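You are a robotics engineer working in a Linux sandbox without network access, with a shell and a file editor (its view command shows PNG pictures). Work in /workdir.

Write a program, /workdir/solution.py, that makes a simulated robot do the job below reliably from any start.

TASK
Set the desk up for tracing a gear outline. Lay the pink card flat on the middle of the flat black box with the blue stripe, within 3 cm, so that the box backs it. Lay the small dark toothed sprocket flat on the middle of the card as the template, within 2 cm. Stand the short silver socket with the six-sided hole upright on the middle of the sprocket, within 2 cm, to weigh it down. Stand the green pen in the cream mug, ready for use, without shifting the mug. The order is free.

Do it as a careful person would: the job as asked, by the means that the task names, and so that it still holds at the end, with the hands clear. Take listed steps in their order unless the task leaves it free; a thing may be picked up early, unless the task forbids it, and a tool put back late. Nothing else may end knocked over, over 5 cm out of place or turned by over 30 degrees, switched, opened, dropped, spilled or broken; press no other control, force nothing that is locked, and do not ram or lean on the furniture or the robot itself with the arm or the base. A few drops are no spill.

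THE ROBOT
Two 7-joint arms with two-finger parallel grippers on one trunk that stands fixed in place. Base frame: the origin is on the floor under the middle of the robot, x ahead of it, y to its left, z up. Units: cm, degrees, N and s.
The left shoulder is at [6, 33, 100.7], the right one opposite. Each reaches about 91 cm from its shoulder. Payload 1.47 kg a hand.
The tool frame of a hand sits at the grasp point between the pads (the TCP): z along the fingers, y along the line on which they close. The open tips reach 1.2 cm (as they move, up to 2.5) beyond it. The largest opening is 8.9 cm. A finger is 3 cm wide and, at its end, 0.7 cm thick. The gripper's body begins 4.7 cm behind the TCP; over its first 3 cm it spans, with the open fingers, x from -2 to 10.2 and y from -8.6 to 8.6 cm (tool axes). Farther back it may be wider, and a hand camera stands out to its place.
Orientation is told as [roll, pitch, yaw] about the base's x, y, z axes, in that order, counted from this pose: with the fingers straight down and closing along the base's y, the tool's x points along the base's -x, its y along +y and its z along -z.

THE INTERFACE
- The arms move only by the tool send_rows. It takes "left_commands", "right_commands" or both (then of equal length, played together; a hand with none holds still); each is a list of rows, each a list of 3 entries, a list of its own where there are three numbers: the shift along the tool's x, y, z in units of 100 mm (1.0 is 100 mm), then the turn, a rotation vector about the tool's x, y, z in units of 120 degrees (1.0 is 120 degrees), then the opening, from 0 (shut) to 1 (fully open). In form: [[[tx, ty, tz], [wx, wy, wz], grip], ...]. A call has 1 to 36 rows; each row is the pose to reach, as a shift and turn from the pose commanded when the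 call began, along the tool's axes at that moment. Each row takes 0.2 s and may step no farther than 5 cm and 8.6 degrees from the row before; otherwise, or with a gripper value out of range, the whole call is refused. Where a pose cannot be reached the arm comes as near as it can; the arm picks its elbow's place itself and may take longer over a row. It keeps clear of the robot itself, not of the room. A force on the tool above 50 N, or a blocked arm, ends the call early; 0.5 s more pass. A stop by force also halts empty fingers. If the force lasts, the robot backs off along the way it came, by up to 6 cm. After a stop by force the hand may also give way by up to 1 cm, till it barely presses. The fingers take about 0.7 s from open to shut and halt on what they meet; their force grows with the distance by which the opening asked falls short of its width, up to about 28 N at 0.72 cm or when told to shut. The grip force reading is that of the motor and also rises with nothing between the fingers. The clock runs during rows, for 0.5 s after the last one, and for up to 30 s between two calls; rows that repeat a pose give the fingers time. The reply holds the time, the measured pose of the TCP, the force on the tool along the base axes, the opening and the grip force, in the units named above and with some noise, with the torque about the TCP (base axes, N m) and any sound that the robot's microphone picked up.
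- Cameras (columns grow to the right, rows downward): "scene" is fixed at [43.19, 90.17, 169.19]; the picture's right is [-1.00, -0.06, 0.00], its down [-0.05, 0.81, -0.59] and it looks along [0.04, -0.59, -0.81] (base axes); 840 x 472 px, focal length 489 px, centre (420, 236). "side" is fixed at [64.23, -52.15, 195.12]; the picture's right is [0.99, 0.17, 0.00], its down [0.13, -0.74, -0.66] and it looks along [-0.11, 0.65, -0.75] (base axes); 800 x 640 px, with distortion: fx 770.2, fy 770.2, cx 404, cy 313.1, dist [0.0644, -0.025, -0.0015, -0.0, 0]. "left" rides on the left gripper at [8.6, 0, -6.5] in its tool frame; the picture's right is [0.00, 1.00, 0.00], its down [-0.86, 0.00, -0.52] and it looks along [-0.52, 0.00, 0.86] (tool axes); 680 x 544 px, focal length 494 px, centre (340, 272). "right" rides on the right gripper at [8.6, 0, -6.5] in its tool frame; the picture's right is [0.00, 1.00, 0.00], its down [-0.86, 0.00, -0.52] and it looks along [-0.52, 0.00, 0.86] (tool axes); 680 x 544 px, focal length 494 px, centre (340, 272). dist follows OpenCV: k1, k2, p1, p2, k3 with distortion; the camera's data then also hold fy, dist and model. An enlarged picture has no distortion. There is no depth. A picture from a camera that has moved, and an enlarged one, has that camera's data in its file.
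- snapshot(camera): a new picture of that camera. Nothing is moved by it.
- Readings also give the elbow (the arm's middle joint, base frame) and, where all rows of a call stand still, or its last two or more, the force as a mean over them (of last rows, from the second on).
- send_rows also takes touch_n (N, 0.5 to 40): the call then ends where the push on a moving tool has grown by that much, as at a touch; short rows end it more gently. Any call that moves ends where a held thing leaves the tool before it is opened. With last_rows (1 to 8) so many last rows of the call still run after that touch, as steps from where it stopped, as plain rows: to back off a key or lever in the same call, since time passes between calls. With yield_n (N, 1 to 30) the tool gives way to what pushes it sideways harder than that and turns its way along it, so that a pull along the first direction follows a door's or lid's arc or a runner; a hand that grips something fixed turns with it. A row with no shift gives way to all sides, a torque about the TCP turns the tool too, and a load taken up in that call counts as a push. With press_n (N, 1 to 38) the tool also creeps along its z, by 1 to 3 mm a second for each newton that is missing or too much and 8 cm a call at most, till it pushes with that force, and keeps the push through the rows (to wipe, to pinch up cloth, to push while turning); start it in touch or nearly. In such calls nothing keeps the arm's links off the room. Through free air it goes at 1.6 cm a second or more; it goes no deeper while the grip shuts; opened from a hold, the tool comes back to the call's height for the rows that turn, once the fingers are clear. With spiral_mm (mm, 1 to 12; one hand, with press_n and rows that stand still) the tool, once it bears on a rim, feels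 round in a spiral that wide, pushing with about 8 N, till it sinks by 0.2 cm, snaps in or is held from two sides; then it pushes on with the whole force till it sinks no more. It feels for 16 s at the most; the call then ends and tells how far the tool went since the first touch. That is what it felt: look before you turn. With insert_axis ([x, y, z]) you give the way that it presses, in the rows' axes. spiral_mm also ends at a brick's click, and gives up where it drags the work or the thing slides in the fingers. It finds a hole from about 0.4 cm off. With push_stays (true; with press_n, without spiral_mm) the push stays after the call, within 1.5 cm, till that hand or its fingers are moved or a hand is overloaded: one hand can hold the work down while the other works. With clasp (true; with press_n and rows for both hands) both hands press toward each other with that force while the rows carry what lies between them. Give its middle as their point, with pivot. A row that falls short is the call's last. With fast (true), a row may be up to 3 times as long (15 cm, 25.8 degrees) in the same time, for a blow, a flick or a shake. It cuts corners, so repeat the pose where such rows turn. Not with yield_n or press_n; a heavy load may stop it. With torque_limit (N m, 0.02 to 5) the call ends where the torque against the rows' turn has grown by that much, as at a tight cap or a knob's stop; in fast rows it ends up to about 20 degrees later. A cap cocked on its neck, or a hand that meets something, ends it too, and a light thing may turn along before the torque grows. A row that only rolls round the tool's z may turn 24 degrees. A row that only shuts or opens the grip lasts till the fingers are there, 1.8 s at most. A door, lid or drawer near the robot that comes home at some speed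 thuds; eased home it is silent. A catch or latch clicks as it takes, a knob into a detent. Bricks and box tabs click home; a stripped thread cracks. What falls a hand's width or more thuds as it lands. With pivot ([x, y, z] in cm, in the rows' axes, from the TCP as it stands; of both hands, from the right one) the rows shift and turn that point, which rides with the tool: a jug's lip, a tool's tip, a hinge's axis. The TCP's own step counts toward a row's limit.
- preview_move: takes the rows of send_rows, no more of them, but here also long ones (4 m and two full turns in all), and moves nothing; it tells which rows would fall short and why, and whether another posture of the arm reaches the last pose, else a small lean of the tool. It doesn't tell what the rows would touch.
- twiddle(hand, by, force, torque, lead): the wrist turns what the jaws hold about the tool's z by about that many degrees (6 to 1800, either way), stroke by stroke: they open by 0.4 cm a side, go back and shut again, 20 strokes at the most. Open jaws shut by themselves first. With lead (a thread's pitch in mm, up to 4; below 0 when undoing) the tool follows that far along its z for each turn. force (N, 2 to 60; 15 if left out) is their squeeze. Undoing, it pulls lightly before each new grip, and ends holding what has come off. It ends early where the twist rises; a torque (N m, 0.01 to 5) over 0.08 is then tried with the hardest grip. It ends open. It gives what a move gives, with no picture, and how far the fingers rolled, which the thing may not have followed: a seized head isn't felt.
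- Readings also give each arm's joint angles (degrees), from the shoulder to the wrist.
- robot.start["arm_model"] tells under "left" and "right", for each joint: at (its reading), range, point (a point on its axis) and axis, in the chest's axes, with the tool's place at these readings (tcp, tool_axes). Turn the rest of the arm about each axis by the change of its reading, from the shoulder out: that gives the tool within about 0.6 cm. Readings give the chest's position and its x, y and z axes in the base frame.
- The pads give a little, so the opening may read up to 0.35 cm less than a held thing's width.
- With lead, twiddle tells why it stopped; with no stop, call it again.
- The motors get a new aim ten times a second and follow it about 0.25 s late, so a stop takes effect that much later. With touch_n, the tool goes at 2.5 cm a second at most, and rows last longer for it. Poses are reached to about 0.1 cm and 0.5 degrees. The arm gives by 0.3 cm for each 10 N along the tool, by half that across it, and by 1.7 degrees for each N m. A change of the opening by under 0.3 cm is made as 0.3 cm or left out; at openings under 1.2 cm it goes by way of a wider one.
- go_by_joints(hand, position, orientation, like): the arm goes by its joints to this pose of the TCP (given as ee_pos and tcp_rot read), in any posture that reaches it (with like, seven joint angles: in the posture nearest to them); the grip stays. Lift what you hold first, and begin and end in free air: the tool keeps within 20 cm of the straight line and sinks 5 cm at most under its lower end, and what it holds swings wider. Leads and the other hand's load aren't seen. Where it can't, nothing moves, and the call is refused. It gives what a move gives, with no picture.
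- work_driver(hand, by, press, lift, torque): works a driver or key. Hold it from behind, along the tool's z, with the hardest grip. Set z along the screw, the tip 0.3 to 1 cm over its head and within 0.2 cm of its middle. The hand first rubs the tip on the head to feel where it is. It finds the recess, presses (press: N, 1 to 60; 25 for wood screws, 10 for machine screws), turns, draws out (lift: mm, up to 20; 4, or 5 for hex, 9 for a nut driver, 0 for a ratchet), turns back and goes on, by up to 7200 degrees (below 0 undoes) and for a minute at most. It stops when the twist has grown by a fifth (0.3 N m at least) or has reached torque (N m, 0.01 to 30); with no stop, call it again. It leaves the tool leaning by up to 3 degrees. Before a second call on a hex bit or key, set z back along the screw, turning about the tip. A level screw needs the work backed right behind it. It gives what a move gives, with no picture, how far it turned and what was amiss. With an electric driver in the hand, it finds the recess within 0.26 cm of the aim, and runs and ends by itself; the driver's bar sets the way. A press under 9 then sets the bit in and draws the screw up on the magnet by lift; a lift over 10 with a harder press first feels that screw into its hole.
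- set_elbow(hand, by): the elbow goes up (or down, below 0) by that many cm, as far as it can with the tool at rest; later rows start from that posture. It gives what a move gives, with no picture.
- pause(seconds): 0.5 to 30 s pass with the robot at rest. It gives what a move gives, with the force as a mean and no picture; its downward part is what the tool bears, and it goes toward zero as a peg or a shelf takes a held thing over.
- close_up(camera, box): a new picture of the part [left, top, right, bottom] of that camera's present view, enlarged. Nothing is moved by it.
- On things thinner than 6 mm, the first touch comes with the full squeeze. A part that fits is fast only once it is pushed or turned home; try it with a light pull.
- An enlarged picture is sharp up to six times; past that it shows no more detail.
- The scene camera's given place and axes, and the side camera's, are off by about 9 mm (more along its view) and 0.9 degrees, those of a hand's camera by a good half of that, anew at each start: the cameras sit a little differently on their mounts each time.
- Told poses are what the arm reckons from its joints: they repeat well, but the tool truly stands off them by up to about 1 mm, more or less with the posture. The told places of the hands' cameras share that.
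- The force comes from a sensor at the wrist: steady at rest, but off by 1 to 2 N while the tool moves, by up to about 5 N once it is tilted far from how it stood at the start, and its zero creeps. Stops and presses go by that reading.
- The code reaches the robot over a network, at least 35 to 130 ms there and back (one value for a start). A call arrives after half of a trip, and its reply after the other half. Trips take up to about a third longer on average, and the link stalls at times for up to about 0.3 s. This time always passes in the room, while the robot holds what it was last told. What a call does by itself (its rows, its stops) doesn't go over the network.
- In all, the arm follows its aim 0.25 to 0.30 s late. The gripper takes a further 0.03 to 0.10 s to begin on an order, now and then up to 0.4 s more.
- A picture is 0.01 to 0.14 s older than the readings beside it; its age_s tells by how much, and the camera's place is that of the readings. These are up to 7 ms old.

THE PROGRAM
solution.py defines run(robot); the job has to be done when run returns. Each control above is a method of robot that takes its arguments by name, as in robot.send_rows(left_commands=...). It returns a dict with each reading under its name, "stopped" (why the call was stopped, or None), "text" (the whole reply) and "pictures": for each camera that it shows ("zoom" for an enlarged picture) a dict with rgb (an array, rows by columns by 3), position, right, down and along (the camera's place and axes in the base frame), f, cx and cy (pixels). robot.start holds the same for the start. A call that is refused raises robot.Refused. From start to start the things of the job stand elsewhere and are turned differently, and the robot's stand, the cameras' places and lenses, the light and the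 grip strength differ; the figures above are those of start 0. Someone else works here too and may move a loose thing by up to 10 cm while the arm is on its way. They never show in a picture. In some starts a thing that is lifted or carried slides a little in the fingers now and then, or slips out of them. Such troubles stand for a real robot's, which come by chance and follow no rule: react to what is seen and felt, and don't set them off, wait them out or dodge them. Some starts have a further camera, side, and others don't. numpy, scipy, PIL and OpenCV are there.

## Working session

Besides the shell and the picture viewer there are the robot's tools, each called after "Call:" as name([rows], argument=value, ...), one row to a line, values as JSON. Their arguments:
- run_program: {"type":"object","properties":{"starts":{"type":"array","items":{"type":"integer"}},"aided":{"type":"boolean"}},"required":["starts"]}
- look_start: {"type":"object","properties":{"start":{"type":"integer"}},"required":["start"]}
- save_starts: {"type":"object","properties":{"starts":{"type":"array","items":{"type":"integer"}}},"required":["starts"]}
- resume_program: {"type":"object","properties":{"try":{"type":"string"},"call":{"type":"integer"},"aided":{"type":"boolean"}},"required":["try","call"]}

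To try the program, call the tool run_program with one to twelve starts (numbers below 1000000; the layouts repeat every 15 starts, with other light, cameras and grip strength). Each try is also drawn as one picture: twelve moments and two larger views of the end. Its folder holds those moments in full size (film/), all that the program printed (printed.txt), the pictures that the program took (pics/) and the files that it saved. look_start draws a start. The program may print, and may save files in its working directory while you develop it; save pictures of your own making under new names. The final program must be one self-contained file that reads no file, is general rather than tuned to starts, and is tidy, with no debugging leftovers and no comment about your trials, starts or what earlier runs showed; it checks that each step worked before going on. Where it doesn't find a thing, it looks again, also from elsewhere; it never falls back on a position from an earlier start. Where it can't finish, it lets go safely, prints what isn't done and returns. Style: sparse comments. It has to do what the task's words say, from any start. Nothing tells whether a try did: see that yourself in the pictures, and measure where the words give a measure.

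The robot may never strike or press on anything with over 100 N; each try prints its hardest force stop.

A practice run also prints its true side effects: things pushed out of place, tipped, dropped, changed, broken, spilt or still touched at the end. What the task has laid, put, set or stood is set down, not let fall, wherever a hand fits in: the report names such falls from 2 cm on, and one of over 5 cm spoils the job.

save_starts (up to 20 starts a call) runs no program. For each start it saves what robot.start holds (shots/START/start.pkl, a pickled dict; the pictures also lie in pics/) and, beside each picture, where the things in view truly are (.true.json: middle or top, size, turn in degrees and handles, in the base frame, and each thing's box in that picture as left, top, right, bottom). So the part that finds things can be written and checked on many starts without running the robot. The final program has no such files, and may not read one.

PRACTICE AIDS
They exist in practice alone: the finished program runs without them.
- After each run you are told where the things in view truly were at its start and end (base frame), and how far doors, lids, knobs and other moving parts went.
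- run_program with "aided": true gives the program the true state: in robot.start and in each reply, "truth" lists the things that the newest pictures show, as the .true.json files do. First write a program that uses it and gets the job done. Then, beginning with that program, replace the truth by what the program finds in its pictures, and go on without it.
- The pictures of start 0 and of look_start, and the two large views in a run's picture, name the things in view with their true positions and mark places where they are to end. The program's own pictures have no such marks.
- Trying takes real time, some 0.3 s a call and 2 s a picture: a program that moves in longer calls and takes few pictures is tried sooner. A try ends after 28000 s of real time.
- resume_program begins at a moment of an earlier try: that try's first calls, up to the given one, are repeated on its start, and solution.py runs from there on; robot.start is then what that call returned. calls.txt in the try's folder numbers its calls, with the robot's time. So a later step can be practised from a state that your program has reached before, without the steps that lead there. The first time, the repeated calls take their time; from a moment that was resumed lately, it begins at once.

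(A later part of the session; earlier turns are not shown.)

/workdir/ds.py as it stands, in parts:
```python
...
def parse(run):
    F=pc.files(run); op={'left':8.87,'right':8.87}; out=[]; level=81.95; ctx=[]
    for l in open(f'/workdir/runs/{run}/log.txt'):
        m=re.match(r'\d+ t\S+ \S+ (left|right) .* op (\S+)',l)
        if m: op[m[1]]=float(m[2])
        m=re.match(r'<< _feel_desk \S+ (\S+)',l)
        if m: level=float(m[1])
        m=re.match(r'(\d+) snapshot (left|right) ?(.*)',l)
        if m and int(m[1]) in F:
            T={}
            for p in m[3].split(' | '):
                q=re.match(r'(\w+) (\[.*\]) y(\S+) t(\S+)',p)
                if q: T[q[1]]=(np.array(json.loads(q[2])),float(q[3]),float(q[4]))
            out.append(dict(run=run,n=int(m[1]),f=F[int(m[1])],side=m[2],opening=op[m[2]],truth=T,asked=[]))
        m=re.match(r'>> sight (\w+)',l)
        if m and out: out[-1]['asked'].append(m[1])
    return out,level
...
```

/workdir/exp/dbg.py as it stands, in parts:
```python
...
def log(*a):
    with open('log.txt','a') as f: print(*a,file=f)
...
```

Call:
run_program(starts=[0,1,2,3,4], aided=true)

```text
start 0: the program ran to its end; ended at 215 s after 132 calls; force stops 0; side effects: none; picture: runs/014_start0/film.png
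truly, at the start (base frame, cm): index card middle [44.9, 35.1, 82.1], turned -86.0 degrees; drive belt box middle [67.9, 38.4, 84.0], turned 1.0 degrees; thirteen-tooth sprocket middle [66.8, 3.9, 82.3], turned -155.0 degrees; socket middle [83.3, 29.1, 83.8], turned 174.0 degrees; pen middle [39.1, -1.5, 82.5], turned 55.0 degrees; mug middle [41.1, 62.9, 86.7], turned -86.0 degrees
truly, at the end (base frame, cm): index card middle [67.8, 38.7, 86.1], turned 57.0 degrees; drive belt box middle [67.9, 38.4, 84.0], turned 1.0 degrees; thirteen-tooth sprocket middle [68.1, 39.2, 86.5], turned -108.0 degrees; socket middle [68.2, 39.3, 88.6], turned 144.0 degrees; pen middle [39.6, 66.7, 89.5], turned -60.0 degrees; mug middle [41.1, 62.9, 86.7], turned -86.0 degrees
truly, parts that move: key cabinet door turns from 0 (shut) to 105 (open) degrees: 0 at the start, 0 to 0 on the way, 0 at the end; desk chest top drawer slides from 0 (shut) to 416 (open) mm: 0 at the start, 0 to 0 on the way, 0 at the end
The desk is set up.

start 1: the program ran to its end; ended at 263 s after 158 calls; force stops 0; side effects: none; picture: runs/014_start1/film.png
truly, at the start (base frame, cm): index card middle [30.6, 0.2, 82.1], turned -86.0 degrees; drive belt box middle [56.3, -16.7, 84.0], turned -176.0 degrees; thirteen-tooth sprocket middle [36.9, -27.3, 82.3], turned 124.0 degrees; socket middle [77.8, 3.6, 83.8], turned 89.0 degrees; pen middle [33.2, -17.1, 82.5], turned 26.0 degrees; mug middle [34.6, 32.6, 86.7], turned -152.0 degrees
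truly, at the end (base frame, cm): index card middle [56.1, -16.3, 86.1], turned -98.0 degrees; drive belt box middle [56.3, -16.7, 84.0], turned -176.0 degrees; thirteen-tooth sprocket middle [56.1, -16.5, 86.5], turned 153.0 degrees; socket middle [56.2, -16.4, 88.6], turned 36.0 degrees; pen middle [35.5, 35.5, 89.4], turned -73.0 degrees; mug middle [34.6, 32.6, 86.7], turned -152.0 degrees
truly, parts that move: key cabinet door turns from 0 (shut) to 105 (open) degrees: 0 at the start, 0 to 0 on the way, 0 at the end; radio volume knob turns from 0 (shut) to 270 (open) degrees: 0 at the start, 0 to 0 on the way, 0 at the end; radio tuning knob turns from 0 (shut) to 270 (open) degrees: 0 at the start, 0 to 0 on the way, 0 at the end
Setback: the socket slipped
The desk is set up.

start 2: the program ran to its end; ended at 286 s after 212 calls; force stops 0; side effects: none; picture: runs/014_start2/film.png
truly, at the start (base frame, cm): index card middle [38.1, 2.9, 82.1], turned -86.0 degrees; drive belt box middle [75.2, 1.4, 84.0], turned -18.0 degrees; thirteen-tooth sprocket middle [66.8, -22.9, 82.3], turned -48.0 degrees; socket middle [79.3, 31.7, 83.8], turned 18.0 degrees; pen middle [47.7, -0.2, 82.5], turned -81.0 degrees; mug middle [50.0, 28.5, 86.7], turned 58.0 degrees
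truly, at the end (base frame, cm): index card middle [74.4, 1.5, 86.1], turned -107.0 degrees; drive belt box middle [75.2, 1.4, 84.0], turned -18.0 degrees; thirteen-tooth sprocket middle [71.6, -31.1, 82.3], turned -44.0 degrees; socket middle [79.3, 31.7, 83.8], turned 18.0 degrees; pen middle [49.5, 29.1, 89.5], turned -104.0 degrees; mug middle [50.0, 28.5, 86.7], turned 58.0 degrees
truly, parts that move: radio volume knob turns from 0 (shut) to 270 (open) degrees: 0 at the start, 0 to 0 on the way, 0 at the end; key cabinet door turns from 0 (shut) to 105 (open) degrees: 0 at the start, 0 to 0 on the way, 0 at the end; radio tuning knob turns from 0 (shut) to 270 (open) degrees: 0 at the start, 0 to 0 on the way, 0 at the end
Setback: the pen slipped
Setback: the pen is no longer where it was
Setback: the fingers did not close on the sprocket
Setback: the fingers did not close on the sprocket
Setback: the fingers did not close on the sprocket
Setback: the right arm fell short
Setback: the sprocket has moved
Setback: the fingers did not close on the sprocket
Setback: the sprocket has moved
Setback: the sprocket slipped
Setback: the right arm fell short
Setback: the right arm fell short
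Not done: the sprocket does not lie on the middle of the card; the socket does not stand on the middle of the sprocket.

start 3: the program ran to its end; ended at 304 s after 178 calls; force stops 0; side effects: sprocket was dropped, not set down; picture: runs/014_start3/film.png
truly, at the start (base frame, cm): index card middle [39.5, -17.6, 82.1], turned -86.0 degrees; drive belt box middle [60.7, -3.9, 84.0], turned -17.0 degrees; thirteen-tooth sprocket middle [61.6, -28.9, 82.3], turned 37.0 degrees; socket middle [80.4, 4.6, 83.8], turned -49.0 degrees; pen middle [33.9, -2.1, 82.5], turned -125.0 degrees; mug middle [57.9, 35.6, 86.7], turned -173.0 degrees
truly, at the end (base frame, cm): index card middle [60.3, -3.5, 86.1], turned -124.0 degrees; drive belt box middle [60.7, -3.9, 84.0], turned -17.0 degrees; thirteen-tooth sprocket middle [60.3, -3.7, 86.5], turned 69.0 degrees; socket middle [60.7, -3.9, 88.6], turned -108.0 degrees; pen middle [60.5, 37.9, 89.4], turned -111.0 degrees; mug middle [57.9, 35.6, 86.7], turned -173.0 degrees
truly, parts that move: key cabinet door turns from 0 (shut) to 105 (open) degrees: 0 at the start, 0 to 0 on the way, 0 at the end; radio volume knob turns from 0 (shut) to 270 (open) degrees: 0 at the start, 0 to 0 on the way, 0 at the end; radio tuning knob turns from 0 (shut) to 270 (open) degrees: 0 at the start, 0 to 0 on the way, 0 at the end
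Setback: the pen is no longer where it was
Setback: no clear way for the left arm
Setback: no clear way for the left arm
Setback: no clear way for the left arm
Setback: no clear way for the left arm
Setback: the left arm refused a move: it found no way there; nothing moved
Setback: the sprocket slipped
The desk is set up.

start 4: the program ran to its end; ended at 277 s after 169 calls; force stops 0; side effects: none; picture: runs/014_start4/film.png
truly, at the start (base frame, cm): index card middle [66.4, 37.5, 82.1], turned -86.0 degrees; drive belt box middle [62.9, -7.9, 84.0], turned -159.0 degrees; thirteen-tooth sprocket middle [41.9, -15.8, 82.3], turned -56.0 degrees; socket middle [66.7, 23.3, 83.8], turned 70.0 degrees; pen middle [43.1, 9.7, 82.5], turned 52.0 degrees; mug middle [36.7, 42.4, 86.7], turned -134.0 degrees
truly, at the end (base frame, cm): index card middle [62.2, -8.3, 86.1], turned -69.0 degrees; drive belt box middle [62.9, -7.9, 84.0], turned -159.0 degrees; thirteen-tooth sprocket middle [62.2, -8.6, 86.5], turned -131.0 degrees; socket middle [62.3, -8.4, 88.6], turned -11.0 degrees; pen middle [37.5, 45.9, 89.4], turned -80.0 degrees; mug middle [36.7, 42.4, 86.7], turned -134.0 degrees
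truly, parts that move: radio volume knob turns from 0 (shut) to 270 (open) degrees: 0 at the start, 0 to 0 on the way, 0 at the end; radio tuning knob turns from 0 (shut) to 270 (open) degrees: 0 at the start, 0 to 0 on the way, 0 at the end; key cabinet door turns from 0 (shut) to 105 (open) degrees: 0 at the start, 0 to 0 on the way, 0 at the end; desk chest second drawer slides from 0 (shut) to 416 (open) mm: 0 at the start, 0 to 0 on the way, 0 at the end
Setback: the pen has moved
Setback: the socket slipped
The desk is set up.
```

```bash
cd /workdir; cat > lg.sh <<'EOF'
#!/bin/bash
# lg.sh run from-pattern [width] [keep-thing]
K=${4:-NONE}
sed -n "/$2/,\$p" runs/$1/log.txt | python3 -c "
import sys,re
for l in sys.stdin:
    l=l.rstrip()
    if l.startswith('>> sight') or re.match(r'<< \w+ \S+s *$',l): continue
    m=re.match(r'(\d+ snapshot \w+) (.*)',l)
    if m: l=m[1]+' '+' | '.join(p for p in m[2].split(' | ') if re.match('$K',p))
    l=re.sub(r'STOP stopped in (row \d+).*force on the tool changed.*',r'TOUCH \1',l)
    l=re.sub(r'Thing\(name=|foot=array','',l); l=re.sub(r'(\d\.\d\d)\d{3,}',r'\1',l).replace(' {} ',' ')
    print(l[:${3:-200}])
"
EOF
./lg.sh 014_start2 '>> advance sprocket' 190 sprocket | head -130
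```

```text
>> advance sprocket
>> stack sprocket card
>> plan_grasp 'sprocket', ([ 66.72, -22.76,  81.98]), yaw=8.07, score=1.0)
<< plan_grasp 0.9s ('right', 'cost 3.9 z[ 0.24  0.1  -0.97] q[-8, 15, 17, 108, -1, 43, -13]')
>> grasp 'sprocket', ([ 66.72, -22.76,  81.98]), yaw=8.07, score=1.0)
120 t181.5 go_by left 0 [56.14, 38.37, 118.36] [-21.0, 14.8, 163.2] F [0.5, -0.2, 0.6] op 8.88 0.1 q [9, -9, -7, 99, -19, 71, -9]
121 t183.2 go_by left 0 [27.4, 45.37, 128.47] [0.1, 15.1, -150.2] F [0.2, -0.3, 0.2] op 8.88 0.0 q [-30, -40, 0, 100, 0, 105, 0]
122 t184.6 go_by right 0 [52.12, -41.3, 115.1] [4.3, 13.5, 176.7] F [-0.1, 0.0, -0.6] op 8.88 0.1 q [-20, -12, 10, 104, -1, 74, -6]
123 t186.7 go_by right 0 [64.28, -23.82, 93.89] [-0.1, 15.0, -158.4] F [0.0, 0.7, 0.4] op 8.88 0.0 q [-10, 15, 19, 108, -2, 43, -12]
124 t188.3 send_ right 1 [64.28, -23.72, 93.89] [-0.1, 15.0, -157.9] F [-0.1, 0.6, 0.2] op 8.88 0.0 q [-10, 15, 19, 108, -2, 43, -13]
125 snapshot right sprocket [66.8, -22.9, 82.3] y-48.0 t0
<< sight 0.1s 'sprocket', ([ 66.6 , -23.02,  81.98]), yaw=8.07, score=1.0)
126 t189.6 send_ right 2 [65.63, -23.34, 88.09] [-0.1, 15.0, -157.9] F [0.0, 0.6, 0.1] op 8.88 0.0 q [-8, 22, 18, 108, -5, 36, -11]
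127 snapshot right sprocket [66.8, -22.9, 82.3] y-48.0 t0
<< sight 0.0s 'sprocket', ([ 66.54, -23.04,  81.98]), yaw=8.07, score=1.0)
128 t190.9 send_ right 3 [66.51, -23.05, 84.58] [-0.1, 14.9, -157.9] F [-0.2, 0.4, 0.0] op 8.88 0.2 q [-6, 27, 16, 107, -7, 32, -10]
129 t192.9 send_ right 8 {'touch_n': 2.5} [66.55, -23.06, 83.58] [0.0, 14.9, -157.9] F [0.0, 0.8, 1.1] op 8.88 0.3 q [-6, 28, 16, 108, -7, 31, -10] TOUCH row 7
130 t193.7 send_ right 1 [66.52, -23.06, 84.17] [-0.1, 14.9, -158.4] F [-0.1, 0.7, 0.0] op 8.88 0.1 q [-6, 28, 16, 108, -7, 31, -9]
131 t196.2 send_ right 1 [66.92, -22.81, 85.34] [-0.1, 15.8, -158.1] F [0.0, 0.3, 0.3] op 0.0 22.8 q [-6, 27, 16, 107, -6, 32, -10] STOP stopped in row 1 (right hand): the held thing left th
132 t196.7 send_ right 2 [66.9, -22.82, 85.33] [-0.1, 15.9, -158.1] F [-0.1, 0.6, 0.4] op 0.0 22.9 q [-6, 27, 16, 107, -6, 32, -10] STOP stopped in row 1 (right hand): the held thing left th
133 t198.1 send_ right 1 [66.9, -22.82, 85.32] [-0.1, 15.9, -158.2] F [-0.3, 0.6, -0.1] op 8.83 0.0 q [-6, 27, 16, 107, -6, 32, -10]
!! grasp the fingers did not close on the sprocket
!! stack the fingers did not close on the sprocket
!! advance the fingers did not close on the sprocket
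>> recover
134 t199.3 send_ right 3 [65.31, -23.41, 91.1] [-0.1, 15.9, -158.2] F [-0.1, 1.0, 0.1] op 8.83 0.0 q [-8, 19, 18, 108, -3, 38, -12]
>> advance sprocket
>> stack sprocket card
>> plan_grasp 'sprocket', ([ 66.54, -23.04,  81.98]), yaw=8.07, score=1.0)
<< plan_grasp 0.8s ('right', 'cost 2.8 z[ 0.24  0.1  -0.97] q[-8, 15, 17, 109, -1, 43, -13]')
>> grasp 'sprocket', ([ 66.54, -23.04,  81.98]), yaw=8.07, score=1.0)
135 t201.0 go_by right 0 [64.04, -24.08, 93.83] [0.1, 15.1, -158.1] F [-0.4, 0.7, 0.4] op 8.83 0.1 q [-9, 15, 18, 109, -2, 42, -13]
136 t201.8 send_ right 1 [64.12, -24.02, 93.92] [0.1, 15.0, -158.1] F [-0.1, 0.8, 0.6] op 8.83 0.0 q [-9, 15, 18, 108, -2, 43, -13]
137 snapshot right sprocket [67.4, -22.3, 82.3] y-44.0 t0
<< sight 0.1s 'sprocket', ([ 67.14, -22.42,  81.98]), yaw=-16.15, score=1.0)
138 pause {'seconds': 0.6}
139 snapshot right sprocket [67.4, -22.3, 82.3] y-44.0 t0
<< sight 0.1s 'sprocket', ([ 67.14, -22.42,  81.98]), yaw=-16.15, score=1.0)
140 t204.4 send_ right 3 [66.25, -22.87, 88.15] [0.1, 15.0, -154.8] F [0.1, 0.7, 0.5] op 8.88 0.1 q [-8, 24, 18, 106, -4, 37, -14]
141 snapshot right sprocket [67.4, -22.3, 82.3] y-44.0 t0
<< sight 0.1s 'sprocket', ([ 67.08, -22.44,  81.98]), yaw=-16.15, score=1.0)
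142 t205.7 send_ right 3 [67.07, -22.43, 84.61] [0.1, 15.0, -154.8] F [0.2, 0.5, 0.4] op 8.88 0.0 q [-6, 28, 16, 106, -6, 33, -13]
143 t207.9 send_ right 8 {'touch_n': 2.5} [67.1, -22.46, 83.56] [0.0, 15.0, -154.8] F [0.0, 0.5, 1.2] op 8.88 0.1 q [-6, 30, 16, 106, -6, 32, -13] TOUCH row 8
144 t208.7 send_ right 1 [66.98, -22.45, 84.18] [0.0, 15.0, -154.3] F [0.2, 0.5, 0.6] op 8.83 0.0 q [-6, 29, 17, 106, -6, 32, -14]
145 t210.3 send_ right 1 [67.45, -22.53, 85.32] [0.5, 15.7, -154.6] F [-0.7, 0.8, 1.8] op 0.0 20.2 q [-6, 28, 16, 105, -6, 33, -13] STOP stopped in row 1 (right hand): the held thing left th
146 t211.3 send_ right 2 [67.48, -22.54, 85.32] [0.5, 15.7, -154.6] F [0.2, 0.6, 0.6] op 0.0 20.5 q [-6, 28, 16, 105, -6, 33, -13]
147 t212.7 send_ right 1 [67.45, -22.55, 85.32] [0.5, 15.7, -154.6] F [-0.2, 0.5, 0.2] op 8.83 0.0 q [-6, 28, 16, 105, -6, 33, -13]
!! grasp the fingers did not close on the sprocket
!! stack the fingers did not close on the sprocket
!! advance the fingers did not close on the sprocket
>> recover
148 t214.1 send_ right 4 [65.95, -23.21, 91.04] [0.5, 15.7, -154.6] F [0.0, 0.6, -0.2] op 8.83 0.1 q [-8, 20, 18, 106, -3, 39, -15]
>> advance sprocket
>> stack sprocket card
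>> plan_grasp 'sprocket', ([ 67.08, -22.44,  81.98]), yaw=-16.15, score=1.0)
<< plan_grasp 0.8s ('right', 'cost 2.8 z[ 0.23  0.11 -0.97] q[-10, 16, 19, 107, -1, 44, -16]')
>> grasp 'sprocket', ([ 67.08, -22.44,  81.98]), yaw=-16.15, score=1.0)
149 t215.8 go_by right 0 [64.62, -23.58, 93.83] [0.1, 15.1, -154.7] F [-0.2, 1.3, 0.2] op 8.83 0.2 q [-9, 16, 19, 107, -1, 43, -16]
150 t216.6 send_ right 1 [64.73, -23.56, 93.92] [0.1, 15.1, -154.7] F [0.0, 0.8, 0.5] op 8.83 0.1 q [-9, 16, 19, 107, -1, 43, -16]
151 snapshot right sprocket [68.6, -22.6, 82.3] y-43.0 t0
<< sight 0.1s 'sprocket', ([ 68.38, -22.72,  81.98]), yaw=-15.0, score=1.0)
152 pause {'seconds': 0.6}
153 snapshot right sprocket [68.6, -22.6, 82.3] y-43.0 t0
<< sight 0.1s 'sprocket', ([ 68.38, -22.72,  81.98]), yaw=-15.0, score=1.0)
154 t219.4 send_ right 3 [67.44, -23.13, 88.09] [0.1, 14.9, -153.5] F [0.2, 0.8, 0.2] op 8.83 0.0 q [-7, 26, 17, 103, -4, 38, -16]
155 snapshot right sprocket [68.6, -22.6, 82.3] y-43.0 t0
<< sight 0.0s 'sprocket', ([ 68.28, -22.74,  81.98]), yaw=-15.0, score=1.0)
156 t220.7 send_ right 3 [68.27, -22.74, 84.6] [0.1, 15.0, -153.5] F [-0.1, 0.9, 0.7] op 8.83 0.0 q [-6, 30, 16, 102, -6, 34, -15]
157 t222.8 send_ right 8 {'touch_n': 2.5} [68.29, -22.75, 83.57] [0.0, 14.9, -153.5] F [0.0, 0.4, 1.3] op 8.88 0.2 q [-6, 32, 16, 102, -6, 33, -15] TOUCH row 8
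158 t223.6 send_ right 1 [68.22, -22.76, 84.18] [0.1, 14.9, -153.5] F [-0.2, 0.5, 0.2] op 8.83 0.1 q [-6, 31, 16, 102, -6, 34, -15]
159 t225.6 send_ right 1 [68.59, -22.62, 85.31] [0.2, 16.0, -153.4] F [0.3, 1.2, 12.6] op 0.0 21.8 q [-6, 30, 16, 102, -5, 34, -16]
160 t226.6 send_ right 2 [68.59, -22.62, 85.31] [0.2, 16.0, -153.4] F [0.2, 1.3, 12.6] op 0.0 21.9 q [-6, 30, 16, 102, -5, 34, -16]
161 t228.4 send_ right 1 [68.63, -22.63, 85.33] [0.2, 15.9, -153.4] F [0.2, 0.7, 0.4] op 8.88 0.2 q [-6, 30, 16, 102, -5, 34, -16]
!! grasp the fingers did not close on the sprocket
!! stack the fingers did not close on the sprocket
!! advance the fingers did not close on the sprocket
>> recover
162 t229.8 send_ right 4 [66.88, -23.39, 90.0] [0.2, 15.0, -153.4] F [0.4, 0.6, 0.2] op 8.88 0.1 q [-8, 23, 18, 104, -3, 40, -17]
!! recover the right arm fell short
>> recover
>> advance sprocket
>> stack sprocket card
>> plan_grasp 'sprocket', ([ 68.28, -22.74,  81.98]), yaw=-15.0, score=1.0)
<< plan_grasp 0.7s ('right', 'cost 2.8 z[ 0.23  0.12 -0.97] q[-10, 19, 19, 104, -2, 45, -18]')
>> grasp 'sprocket', ([ 68.28, -22.74,  81.98]), yaw=-15.0, score=1.0)
163 t231.5 go_by right 0 [65.96, -23.95, 93.93] [0.2, 15.0, -153.4] F [-0.1, 0.8, 0.3] op 8.88 0.0 q [-9, 18, 18, 104, -2, 44, -18]
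164 t232.3 send_ right 1 [65.95, -23.93, 93.89] [0.2, 15.0, -153.4] F [0.2, 0.7, 0.2] op 8.88 0.2 q [-9, 18, 18, 104, -2, 45, -18]
165 snapshot right sprocket [70.6, -24.8, 82.3] y-41.0 t0
<< sight 0.1s 'sprocket', ([ 70.46, -24.88,  81.98]), yaw=-13.84, score=1.0)
166 pause {'seconds': 0.6}
167 snapshot right sprocket [70.6, -24.8, 82.3] y-41.0 t0
<< sight 0.1s 'sprocket', ([ 70.46, -24.88,  81.98]), yaw=-13.84, score=1.0)
!! grasp the sprocket has moved
!! stack the sprocket has moved
!! advance the sprocket has moved
>> recover
>> advance sprocket
>> stack sprocket card
>> plan_grasp 'sprocket', ([ 70.46, -24.88,  81.98]), yaw=-13.84, score=1.0)
<< plan_grasp 0.8s ('right', 'cost 2.9 z[ 0.26 -0.   -0.97] q[-4, 21, 14, 99, -10, 46, 14]')
>> grasp 'sprocket', ([ 70.46, -24.88,  81.98]), yaw=-13.84, score=1.0)
168 t236.0 go_by right 0 [67.83, -24.86, 93.87] [-0.2, 15.2, -179.9] F [0.0, 0.5, -0.2] op 8.88 0.0 q [-4, 21, 14, 100, -10, 45, 14]
169 t236.8 send_ right 1 [67.84, -24.87, 93.87] [-0.2, 15.2, -179.8] F [0.0, 0.4, -0.1] op 8.88 0.1 q [-4, 21, 14, 100, -10, 45, 14]
170 snapshot right sprocket [70.6, -24.8, 82.3] y-41.0 t0
<< sight 0.1s 'sprocket', ([ 70.34, -24.8 ,  81.98]), yaw=-13.84, score=1.0)
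171 t238.0 send_ right 2 [69.3, -24.77, 88.14] [-0.2, 15.2, -179.8] F [0.1, 0.7, 0.4] op 8.88 0.0 q [-3, 28, 12, 100, -12, 38, 15]
172 snapshot right sprocket [70.6, -24.8, 82.3] y-41.0 t0
<< sight 0.0s 'sprocket', ([ 70.28, -24.78,  81.98]), yaw=-13.84, score=0.99)
173 t239.3 send_ right 3 [70.26, -24.75, 84.6] [-0.2, 15.2, -179.8] F [0.2, 0.5, 0.3] op 8.88 0.1 q [-2, 32, 11, 98, -13, 35, 16]
174 t241.4 send_ right 8 {'touch_n': 2.5} [70.28, -24.76, 83.57] [-0.1, 15.2, -179.8] F [0.0, 0.5, 0.5] op 8.88 0.0 q [-2, 34, 11, 98, -14, 34, 16] TOUCH row 8
175 t242.2 send_ right 1 [70.21, -24.78, 84.25] [-0.2, 14.7, 179.7] F [-0.1, 0.3, -0.1] op 8.88 0.0 q [-2, 33, 11, 98, -13, 36, 17]
176 t244.3 send_ right 1 [70.62, -24.73, 85.32] [-0.1, 15.6, 179.7] F [-0.7, -0.6, 2.1] op 0.0 21.2 q [-2, 32, 11, 98, -13, 36, 17] STOP stopped in row 1 (right hand): the held thing left th
177 t245.3 send_ right 2 [70.61, -24.7, 85.31] [0.0, 15.7, 179.7] F [0.5, -0.8, 2.5] op 0.0 22.1 q [-2, 32, 11, 98, -13, 36, 17]
178 t246.7 send_ right 1 [70.58, -24.63, 85.21] [0.0, 15.5, 179.6] F [0.0, 0.2, 0.0] op 8.88 0.0 q [-1, 32, 11, 97, -13, 36, 17]
!! grasp the fingers did not close on the sprocket
!! stack the fingers did not close on the sprocket
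!! advance the fingers did not close on the sprocket
>> recover
179 t247.9 send_ right 3 [68.92, -24.61, 90.78] [0.0, 15.5, 179.6] F [0.1, 0.3, -0.4] op 8.88 0.0 q [-2, 25, 12, 99, -11, 41, 16]
>> advance sprocket
>> stack sprocket card
>> plan_grasp 'sprocket', ([ 70.28, -24.78,  81.98]), yaw=-13.84, score=0.99)
<< plan_grasp 0.8s ('right', 'cost 2.8 z[ 0.26 -0.   -0.97] q[-3, 21, 13, 100, -10, 45, 14]')
>> grasp 'sprocket', ([ 70.28, -24.78,  81.98]), yaw=-13.84, score=0.99)
180 t249.5 go_by right 0 [67.65, -24.76, 93.9] [0.0, 14.9, -179.9] F [0.4, 0.7, 0.2] op 8.88 0.0 q [-3, 21, 13, 100, -9, 45, 14]
181 t250.3 send_ right 1 [67.69, -24.75, 93.92] [0.0, 14.9, -180.0] F [0.2, 0.6, -0.1] op 8.88 0.1 q [-3, 21, 13, 100, -9, 46, 14]
182 snapshot right sprocket [71.3, -30.7, 82.3] y-42.0 t0
<< sight 0.1s 'sprocket', ([ 71.13, -30.81,  81.98]), yaw=-13.26, score=0.98)
183 pause {'seconds': 0.6}
184 snapshot right sprocket [71.3, -30.7, 82.3] y-42.0 t0
```

```bash
cd /workdir && ./lg.sh 014_start3 '>> advance card' 170 'sprocket|card' | grep -v go_by | head -150
```

```text
>> advance card
>> lay_card
>> slide_to_edge 'card', ([ 39.6 , -17.68,  81.92]), yaw=94.0, score=0.97) 'box', ([60.84, -4.  , 81.92]), yaw=72.91, score=0.97)
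>> plan_pinch 'card', ([ 26.2 , -17.68,  81.92]), yaw=94.0, score=0.97) 'box', ([60.84, -4.  , 81.92]), yaw=72.91, score=0.97)
<< plan_pinch 1.5s ('left', 'cost 7.6 z[ 1.  0. -0.] q[77, 60, 39, 100, -97, 123, -116]')
>> slide 'card', ([ 39.6 , -17.68,  81.92]), yaw=94.0, score=0.97)
59 t101.3 send_ left 1 [41.19, -17.73, 94.58] [0.0, 0.0, 179.9] F [0.0, -0.1, -0.3] op 3.65 0.0 q [27, 36, 41, 78, -24, 74, 68]
60 snapshot left card [39.5, -17.6, 82.1] y-86.0 t0 | sprocket [61.6, -28.9, 82.3] y37.0 t0
<< sight 0.1s 'card', ([ 39.49, -17.6 ,  81.92]), yaw=94.0, score=0.93)
61 t103.0 send_ left 4 [41.02, -17.59, 85.37] [-0.1, 0.0, 179.9] F [0.5, -0.4, 0.0] op 3.65 0.1 q [27, 41, 37, 87, -27, 62, 71]
62 t104.7 send_ left 7 {'touch_n': 2.5} [41.07, -17.63, 84.63] [0.0, -0.1, 179.9] F [0.2, -0.2, 0.6] op 3.65 0.1 q [28, 41, 37, 87, -27, 61, 71] TOUCH row 6
63 t110.7 send_ left 27 {'press_n': 4.0} [29.33, -17.63, 84.64] [0.0, 0.1, -179.9] F [2.0, 0.1, 4.6] op 3.65 0.8 q [30, 30, 40, 104, -24, 54, 81]
64 t111.7 send_ left 2 [29.3, -17.64, 85.42] [0.0, 0.1, 180.0] F [0.4, -0.1, -0.4] op 3.65 0.0 q [30, 30, 40, 104, -23, 55, 81]
65 t112.8 send_ left 3 [29.29, -17.69, 94.54] [0.1, 0.1, -180.0] F [0.5, 0.1, -0.4] op 3.65 0.1 q [29, 23, 43, 98, -17, 66, 77]
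66 snapshot left card [28.8, -17.7, 82.1] y-87.0 t0 | sprocket [61.6, -28.9, 82.3] y37.0 t0
<< sight 0.1s 'card', ([ 28.84, -17.76,  81.92]), yaw=93.0, score=0.99)
67 pause {'seconds': 0.6}
68 snapshot left card [28.8, -17.7, 82.1] y-87.0 t0 | sprocket [61.6, -28.9, 82.3] y37.0 t0
<< sight 0.1s 'card', ([ 28.84, -17.76,  81.92]), yaw=93.0, score=0.99)
>> advance card
>> lay_card
>> slide_to_edge 'card', ([ 28.84, -17.76,  81.92]), yaw=93.0, score=0.99) 'box', ([60.84, -4.  , 81.92]), yaw=72.91, score=0.97)
>> plan_pinch 'card', ([ 26.2 , -17.76,  81.92]), yaw=93.0, score=0.99) 'box', ([60.84, -4.  , 81.92]), yaw=72.91, score=0.97)
<< plan_pinch 1.5s ('left', 'cost 7.1 z[ 1.  0. -0.] q[77, 60, 39, 99, -97, 123, -116]')
>> slide 'card', ([ 28.84, -17.76,  81.92]), yaw=93.0, score=0.99)
70 snapshot left card [28.8, -17.7, 82.1] y-87.0 t0 | sprocket [61.6, -28.9, 82.3] y37.0 t0
<< sight 0.1s 'card', ([ 28.79, -17.76,  81.92]), yaw=93.0, score=0.95)
71 t118.7 send_ left 4 [30.39, -17.73, 85.41] [0.0, 0.1, -180.0] F [0.2, -0.2, -0.1] op 3.65 0.1 q [31, 30, 39, 103, -23, 55, 79]
72 t120.5 send_ left 7 {'touch_n': 2.5} [30.35, -17.83, 84.66] [0.0, 0.1, -180.0] F [0.5, -0.1, 0.1] op 3.65 0.1 q [32, 31, 38, 103, -23, 54, 80] TOUCH row 6
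73 t123.3 send_ left 11 {'press_n': 4.0} [27.93, -17.69, 84.63] [0.0, 0.2, -179.9] F [2.1, -0.1, 4.1] op 3.65 0.0 q [32, 29, 39, 106, -23, 53, 82]
74 t124.3 send_ left 2 [27.8, -17.69, 85.45] [0.0, 0.1, -180.0] F [0.5, -0.1, -0.3] op 3.65 0.0 q [32, 28, 39, 106, -22, 54, 81]
75 t126.2 send_ left 3 [27.94, -17.65, 94.43] [0.0, 0.1, -180.0] F [0.3, -0.1, 0.0] op 3.65 0.0 q [31, 21, 42, 99, -16, 65, 77]
76 snapshot left card [26.5, -17.7, 82.1] y-87.0 t0 | sprocket [61.6, -28.9, 82.3] y37.0 t0
<< sight 0.1s 'card', ([ 26.6 , -17.71,  81.92]), yaw=93.0, score=0.95)
>> advance card
>> lay_card
>> plan_pinch 'card', ([ 26.6 , -17.71,  81.92]), yaw=93.0, score=0.95) 'box', ([60.84, -4.  , 81.92]), yaw=72.91, score=0.97)
<< plan_pinch 1.6s ('left', 'cost 7.9 z[ 1.  0. -0.] q[76, 60, 39, 100, -98, 123, -116]')
!! lay_card no clear way for the left arm
!! advance no clear way for the left arm
>> recover
>> advance card
>> lay_card
>> plan_pinch 'card', ([ 26.6 , -17.71,  81.92]), yaw=93.0, score=0.95) 'box', ([60.84, -4.  , 81.92]), yaw=72.91, score=0.97)
<< plan_pinch 1.5s ('left', 'cost 7.9 z[ 1.  0. -0.] q[76, 60, 39, 100, -98, 123, -116]')
!! lay_card no clear way for the left arm
!! advance no clear way for the left arm
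>> recover
>> advance card
>> lay_card
>> plan_pinch 'card', ([ 26.6 , -17.71,  81.92]), yaw=93.0, score=0.95) 'box', ([60.84, -4.  , 81.92]), yaw=72.91, score=0.97)
<< plan_pinch 1.6s ('left', 'cost 7.9 z[ 1.  0. -0.] q[76, 60, 39, 100, -98, 123, -116]')
!! lay_card no clear way for the left arm
!! advance no clear way for the left arm
>> recover
>> advance card
>> lay_card
>> plan_pinch 'card', ([ 26.6 , -17.71,  81.92]), yaw=93.0, score=0.95) 'box', ([60.84, -4.  , 81.92]), yaw=72.91, score=0.97)
<< plan_pinch 1.6s ('left', 'cost 7.9 z[ 1.  0. -0.] q[76, 60, 39, 100, -98, 123, -116]')
!! lay_card no clear way for the left arm
!! advance no clear way for the left arm
>> recover
>> advance card
>> lay_card
>> plan_pinch 'card', ([ 26.6 , -17.71,  81.92]), yaw=93.0, score=0.95) 'box', ([60.84, -4.  , 81.92]), yaw=72.91, score=0.97)
<< plan_pinch 1.6s ('left', 'cost 7.9 z[ 1.  0. -0.] q[76, 60, 39, 100, -98, 123, -116]')
!! lay_card the left arm refused a move: it found no way there; nothing moved
!! advance the left arm refused a move: it found no way there; nothing moved
>> recover
>> advance card
>> lay_card
>> plan_pinch 'card', ([ 26.6 , -17.71,  81.92]), yaw=93.0, score=0.95) 'box', ([60.84, -4.  , 81.92]), yaw=72.91, score=0.97)
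<< plan_pinch 1.6s ('left', 'cost 6.6 z[ 1.  0. -0.] q[79, 58, 35, 100, -95, 120, -116]')
87 t173.3 send_ left 12 {'touch_n': 4.0} [22.0, -17.73, 82.1] [89.9, 0.1, -89.9] F [0.3, -0.7, -0.4] op 3.65 0.1 q [76, 54, 30, 104, -97, 113, -116]
88 t174.5 send_ left 1 [22.01, -17.72, 82.1] [89.9, 0.1, -89.9] F [0.2, -0.7, -0.4] op 0.23 17.6 q [76, 54, 30, 104, -97, 113, -116]
89 t175.5 send_ left 2 [22.01, -17.73, 82.1] [89.9, 0.1, -89.9] F [0.2, -0.6, -0.3] op 0.23 17.6 q [76, 54, 30, 104, -97, 113, -116]
90 t177.1 send_ left 5 [22.05, -17.67, 89.16] [89.9, 0.1, -89.8] F [0.8, -0.7, -0.6] op 0.23 18.0 q [74, 44, 32, 108, -94, 112, -122]
95 snapshot left card [54.7, 0.6, 95.1] y-122.0 t49 | sprocket [61.6, -28.9, 82.3] y37.0 t0
<< sight 0.2s 'box', ([60.66, -3.97, 81.92]), yaw=72.5, score=0.63)
>> lay_down
96 t188.8 send_ left 5 [57.84, -1.96, 94.96] [52.2, 0.1, -125.0] F [0.4, -0.8, -0.4] op 0.23 17.7 q [22, 15, 15, 130, 12, -17, 76]
97 t190.8 send_ left 7 {'touch_n': 1.5} [57.82, -1.98, 92.28] [52.1, 0.2, -125.0] F [0.6, -0.5, -0.2] op 0.23 18.0 q [22, 19, 15, 131, 11, -22, 76]
98 t193.1 send_ left 11 {'touch_n': 1.5} [57.78, -1.98, 91.31] [52.1, 0.1, -125.0] F [0.2, -0.5, 0.1] op 0.23 17.6 q [22, 20, 16, 131, 11, -23, 76] TOUCH row 9
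99 t198.3 send_ left 12 [57.78, -1.98, 91.31] [52.1, 0.1, -125.0] F [0.4, -0.5, -0.1] op 8.87 0.0 q [22, 20, 16, 131, 11, -23, 76]
100 t200.4 send_ left 8 [54.99, 0.05, 91.07] [52.1, 0.1, -125.0] F [0.5, -0.7, -0.3] op 8.87 0.0 q [18, 16, 18, 138, 8, -26, 79]
101 t202.3 send_ left 4 [51.78, 2.26, 98.94] [39.7, 0.0, -125.1] F [0.3, -0.5, -0.3] op 8.87 0.1 q [-22, -8, 58, 135, 28, 10, 67]
102 snapshot left card [60.8, -3.8, 86.1] y-122.0 t0 | sprocket [61.6, -28.9, 82.3] y37.0 t0
<< sight 0.1s 'card', ([60.89, -3.94, 85.92]), yaw=58.5, score=0.94)
103 pause {'seconds': 0.6}
104 snapshot left card [60.8, -3.8, 86.1] y-122.0 t0 | sprocket [61.6, -28.9, 82.3] y37.0 t0
<< sight 0.1s 'card', ([60.89, -3.92, 85.92]), yaw=58.5, score=0.95)
>> advance sprocket
>> stack sprocket card
>> plan_grasp 'sprocket', ([ 61.84, -29.12,  81.92]), yaw=9.80, score=1.0)
<< plan_grasp 0.4s ('right', 'cost 2.1 z[ 0.  0. -1.] q[-16, 20, 24, 98, -9, 64, -14]')
>> grasp 'sprocket', ([ 61.84, -29.12,  81.92]), yaw=9.80, score=1.0)
109 t213.4 send_ right 1 [61.84, -29.14, 93.84] [0.0, -0.2, -156.3] F [0.0, -0.2, 0.0] op 8.87 0.1 q [-17, 20, 25, 98, -9, 64, -14]
110 snapshot right card [60.8, -3.8, 86.1] y-122.0 t0 | sprocket [61.6, -28.9, 82.3] y37.0 t0
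<< sight 0.1s 'sprocket', ([ 61.42, -29.08,  81.92]), yaw=9.23, score=1.0)
111 t214.8 send_ right 3 [61.4, -29.12, 87.8] [0.2, 0.1, -156.9] F [0.0, 0.2, 0.1] op 8.87 0.0 q [-17, 23, 23, 104, -11, 55, -12]
112 snapshot right card [60.8, -3.8, 86.1] y-122.0 t0 | sprocket [61.6, -28.9, 82.3] y37.0 t0
<< sight 0.1s 'sprocket', ([ 61.34, -29.08,  81.92]), yaw=9.23, score=1.0)
113 t216.1 send_ right 3 [61.24, -29.1, 84.2] [0.1, 0.0, -156.9] F [-0.1, -0.1, -0.2] op 8.87 0.1 q [-16, 26, 22, 106, -13, 50, -11]
114 t218.1 send_ right 9 {'touch_n': 2.5} [61.3, -29.12, 83.27] [0.1, 0.0, -156.9] F [-0.2, 0.1, 0.8] op 8.87 0.1 q [-16, 27, 22, 107, -13, 49, -10] TOUCH row 7
115 t218.9 send_ right 1 [61.34, -29.06, 83.85] [0.1, 0.0, -156.9] F [0.0, -0.1, -0.1] op 8.87 0.0 q [-16, 26, 22, 106, -13, 50, -10]
116 t220.6 send_ right 1 [61.37, -29.1, 83.9] [0.1, 0.0, -156.9] F [0.3, 0.0, -0.1] op 7.19 21.0 q [-16, 26, 22, 106, -13, 50, -10]
117 t221.5 send_ right 2 [61.37, -29.1, 83.9] [0.1, 0.0, -156.9] F [0.0, -0.1, -0.1] op 7.19 20.7 q [-16, 26, 22, 106, -13, 50, -10]
118 t222.5 send_ right 2 [61.29, -29.08, 84.82] [0.1, 0.0, -156.9] F [0.1, -0.2, -1.3] op 7.19 20.4 q [-16, 25, 22, 106, -12, 51, -11]
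119 t223.8 send_ right 3 [61.32, -29.08, 90.91] [0.1, 0.0, -156.9] F [-0.1, -0.1, -1.1] op 7.19 20.7 q [-16, 20, 23, 102, -9, 59, -13]
!! stack the sprocket slipped
!! advance the sprocket slipped
>> recover
>> note_slip
121 t226.8 send_ right 1 [60.86, -3.94, 102.01] [0.2, -0.3, -135.9] F [0.2, 0.0, 0.1] op 0.0 17.1 q [10, 34, 30, 65, -16, 85, -8]
122 t227.8 send_ right 2 [60.86, -3.94, 102.02] [0.2, -0.3, -135.9] F [-0.1, -0.1, -0.3] op 0.0 16.6 q [10, 34, 30, 65, -16, 85, -8]
123 t228.8 send_ right 1 [60.86, -3.94, 102.02] [0.2, -0.3, -135.9] F [0.1, 0.0, -0.1] op 0.41 0.1 q [10, 34, 30, 65, -16, 85, -8]
>> advance sprocket
>> search sprocket
125 t232.9 send_ right 1 [57.33, -2.02, 107.95] [0.1, 31.3, 150.1] F [0.2, 0.2, 0.0] op 8.87 0.1 q [22, 16, 24, 87, -38, 73, 84]
126 snapshot right card [60.3, -3.6, 86.3] y-124.0 t3 | sprocket [63.5, -5.6, 86.5] y73.0 t3
<< sight 0.1s 'sprocket', ([63.99, -5.63, 85.92]), yaw=-8.07, score=0.78)
<< search 0.3s 'sprocket', ([63.99, -5.63, 85.92]), yaw=-8.07, score=0.78)
>> advance sprocket
>> stack sprocket card
>> plan_grasp 'sprocket', ([63.99, -5.63, 85.92]), yaw=-8.07, score=0.78)
<< plan_grasp 0.4s ('right', 'cost 1.8 z[ 0.  0. -1.] q[12, 38, 22, 65, -13, 80, 82]')
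>> grasp 'sprocket', ([63.99, -5.63, 85.92]), yaw=-8.07, score=0.78)
128 t235.6 send_ right 1 [63.96, -5.66, 97.87] [0.0, 0.0, 130.4] F [0.0, -0.1, -0.2] op 8.87 0.0 q [12, 37, 22, 65, -13, 80, 82]
129 snapshot right card [60.3, -3.6, 86.3] y-124.0 t3 | sprocket [63.5, -5.6, 86.5] y73.0 t3
<< sight 0.1s 'sprocket', ([63.43, -5.58, 86.12]), yaw=-13.84, score=0.70)
130 pause {'seconds': 0.6}
131 snapshot right card [60.3, -3.6, 86.3] y-124.0 t3 | sprocket [63.5, -5.6, 86.5] y73.0 t3
<< sight 0.1s 'sprocket', ([63.49, -5.58, 86.12]), yaw=-13.26, score=0.71)
132 t238.2 send_ right 2 [63.46, -5.66, 92.05] [0.2, -0.1, 125.2] F [0.1, -0.1, 0.0] op 8.87 0.0 q [12, 37, 20, 74, -13, 71, 87]
133 snapshot right card [60.3, -3.6, 86.3] y-124.0 t3 | sprocket [63.5, -5.6, 86.5] y73.0 t3
<< sight 0.1s 'sprocket', ([63.45, -5.48, 86.12]), yaw=-11.53, score=0.75)
134 t239.7 send_ right 3 [63.36, -5.52, 88.39] [0.1, 0.0, 126.9] F [0.0, -0.2, 0.2] op 8.87 0.1 q [12, 39, 20, 78, -14, 65, 86]
135 t241.8 send_ right 9 {'touch_n': 2.5} [63.44, -5.46, 87.48] [0.1, 0.0, 126.9] F [-0.3, -0.2, 1.5] op 8.87 0.0 q [12, 39, 20, 79, -14, 64, 86] TOUCH row 8
136 t242.7 send_ right 1 [63.42, -5.58, 88.09] [0.1, 0.0, 126.9] F [0.1, -0.2, -0.2] op 8.87 0.1 q [12, 39, 20, 79, -14, 65, 86]
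137 t244.2 send_ right 1 [63.43, -5.58, 88.1] [0.0, 0.0, 126.9] F [0.0, -0.2, -0.1] op 7.19 20.7 q [12, 39, 20, 79, -13, 65, 86]
138 t245.2 send_ right 2 [63.43, -5.58, 88.1] [0.0, 0.0, 126.9] F [-0.1, -0.2, -0.4] op 7.19 21.1 q [12, 39, 20, 79, -13, 65, 86]
139 t246.2 send_ right 2 [63.4, -5.52, 89.1] [0.1, 0.0, 126.9] F [0.0, -0.1, -1.1] op 7.19 20.8 q [12, 38, 20, 78, -13, 66, 86]
140 t247.5 send_ right 3 [63.36, -5.56, 95.1] [0.1, 0.0, 126.9] F [-0.2, 0.0, -0.8] op 7.19 21.1 q [12, 36, 20, 71, -12, 75, 85]
142 snapshot right card [60.3, -3.5, 86.1] y-124.0 t0 | sprocket [61.0, -4.0, 100.4] y69.0 t4
<< sight 0.1s 'card', ([60.31, -3.64, 85.92]), yaw=56.5, score=0.83)
143 pause {'seconds': 0.6}
144 snapshot right card [60.3, -3.5, 86.1] y-124.0 t0 | sprocket [60.9, -4.0, 100.5] y69.0 t4
<< sight 0.1s 'card', ([60.31, -3.64, 85.92]), yaw=56.0, score=0.83)
>> set_down
145 t252.8 send_ right 6 [60.35, -3.69, 92.01] [-0.1, 0.2, 123.7] F [0.0, 0.1, -0.6] op 7.19 20.5 q [15, 32, 19, 82, -11, 67, 91]
```

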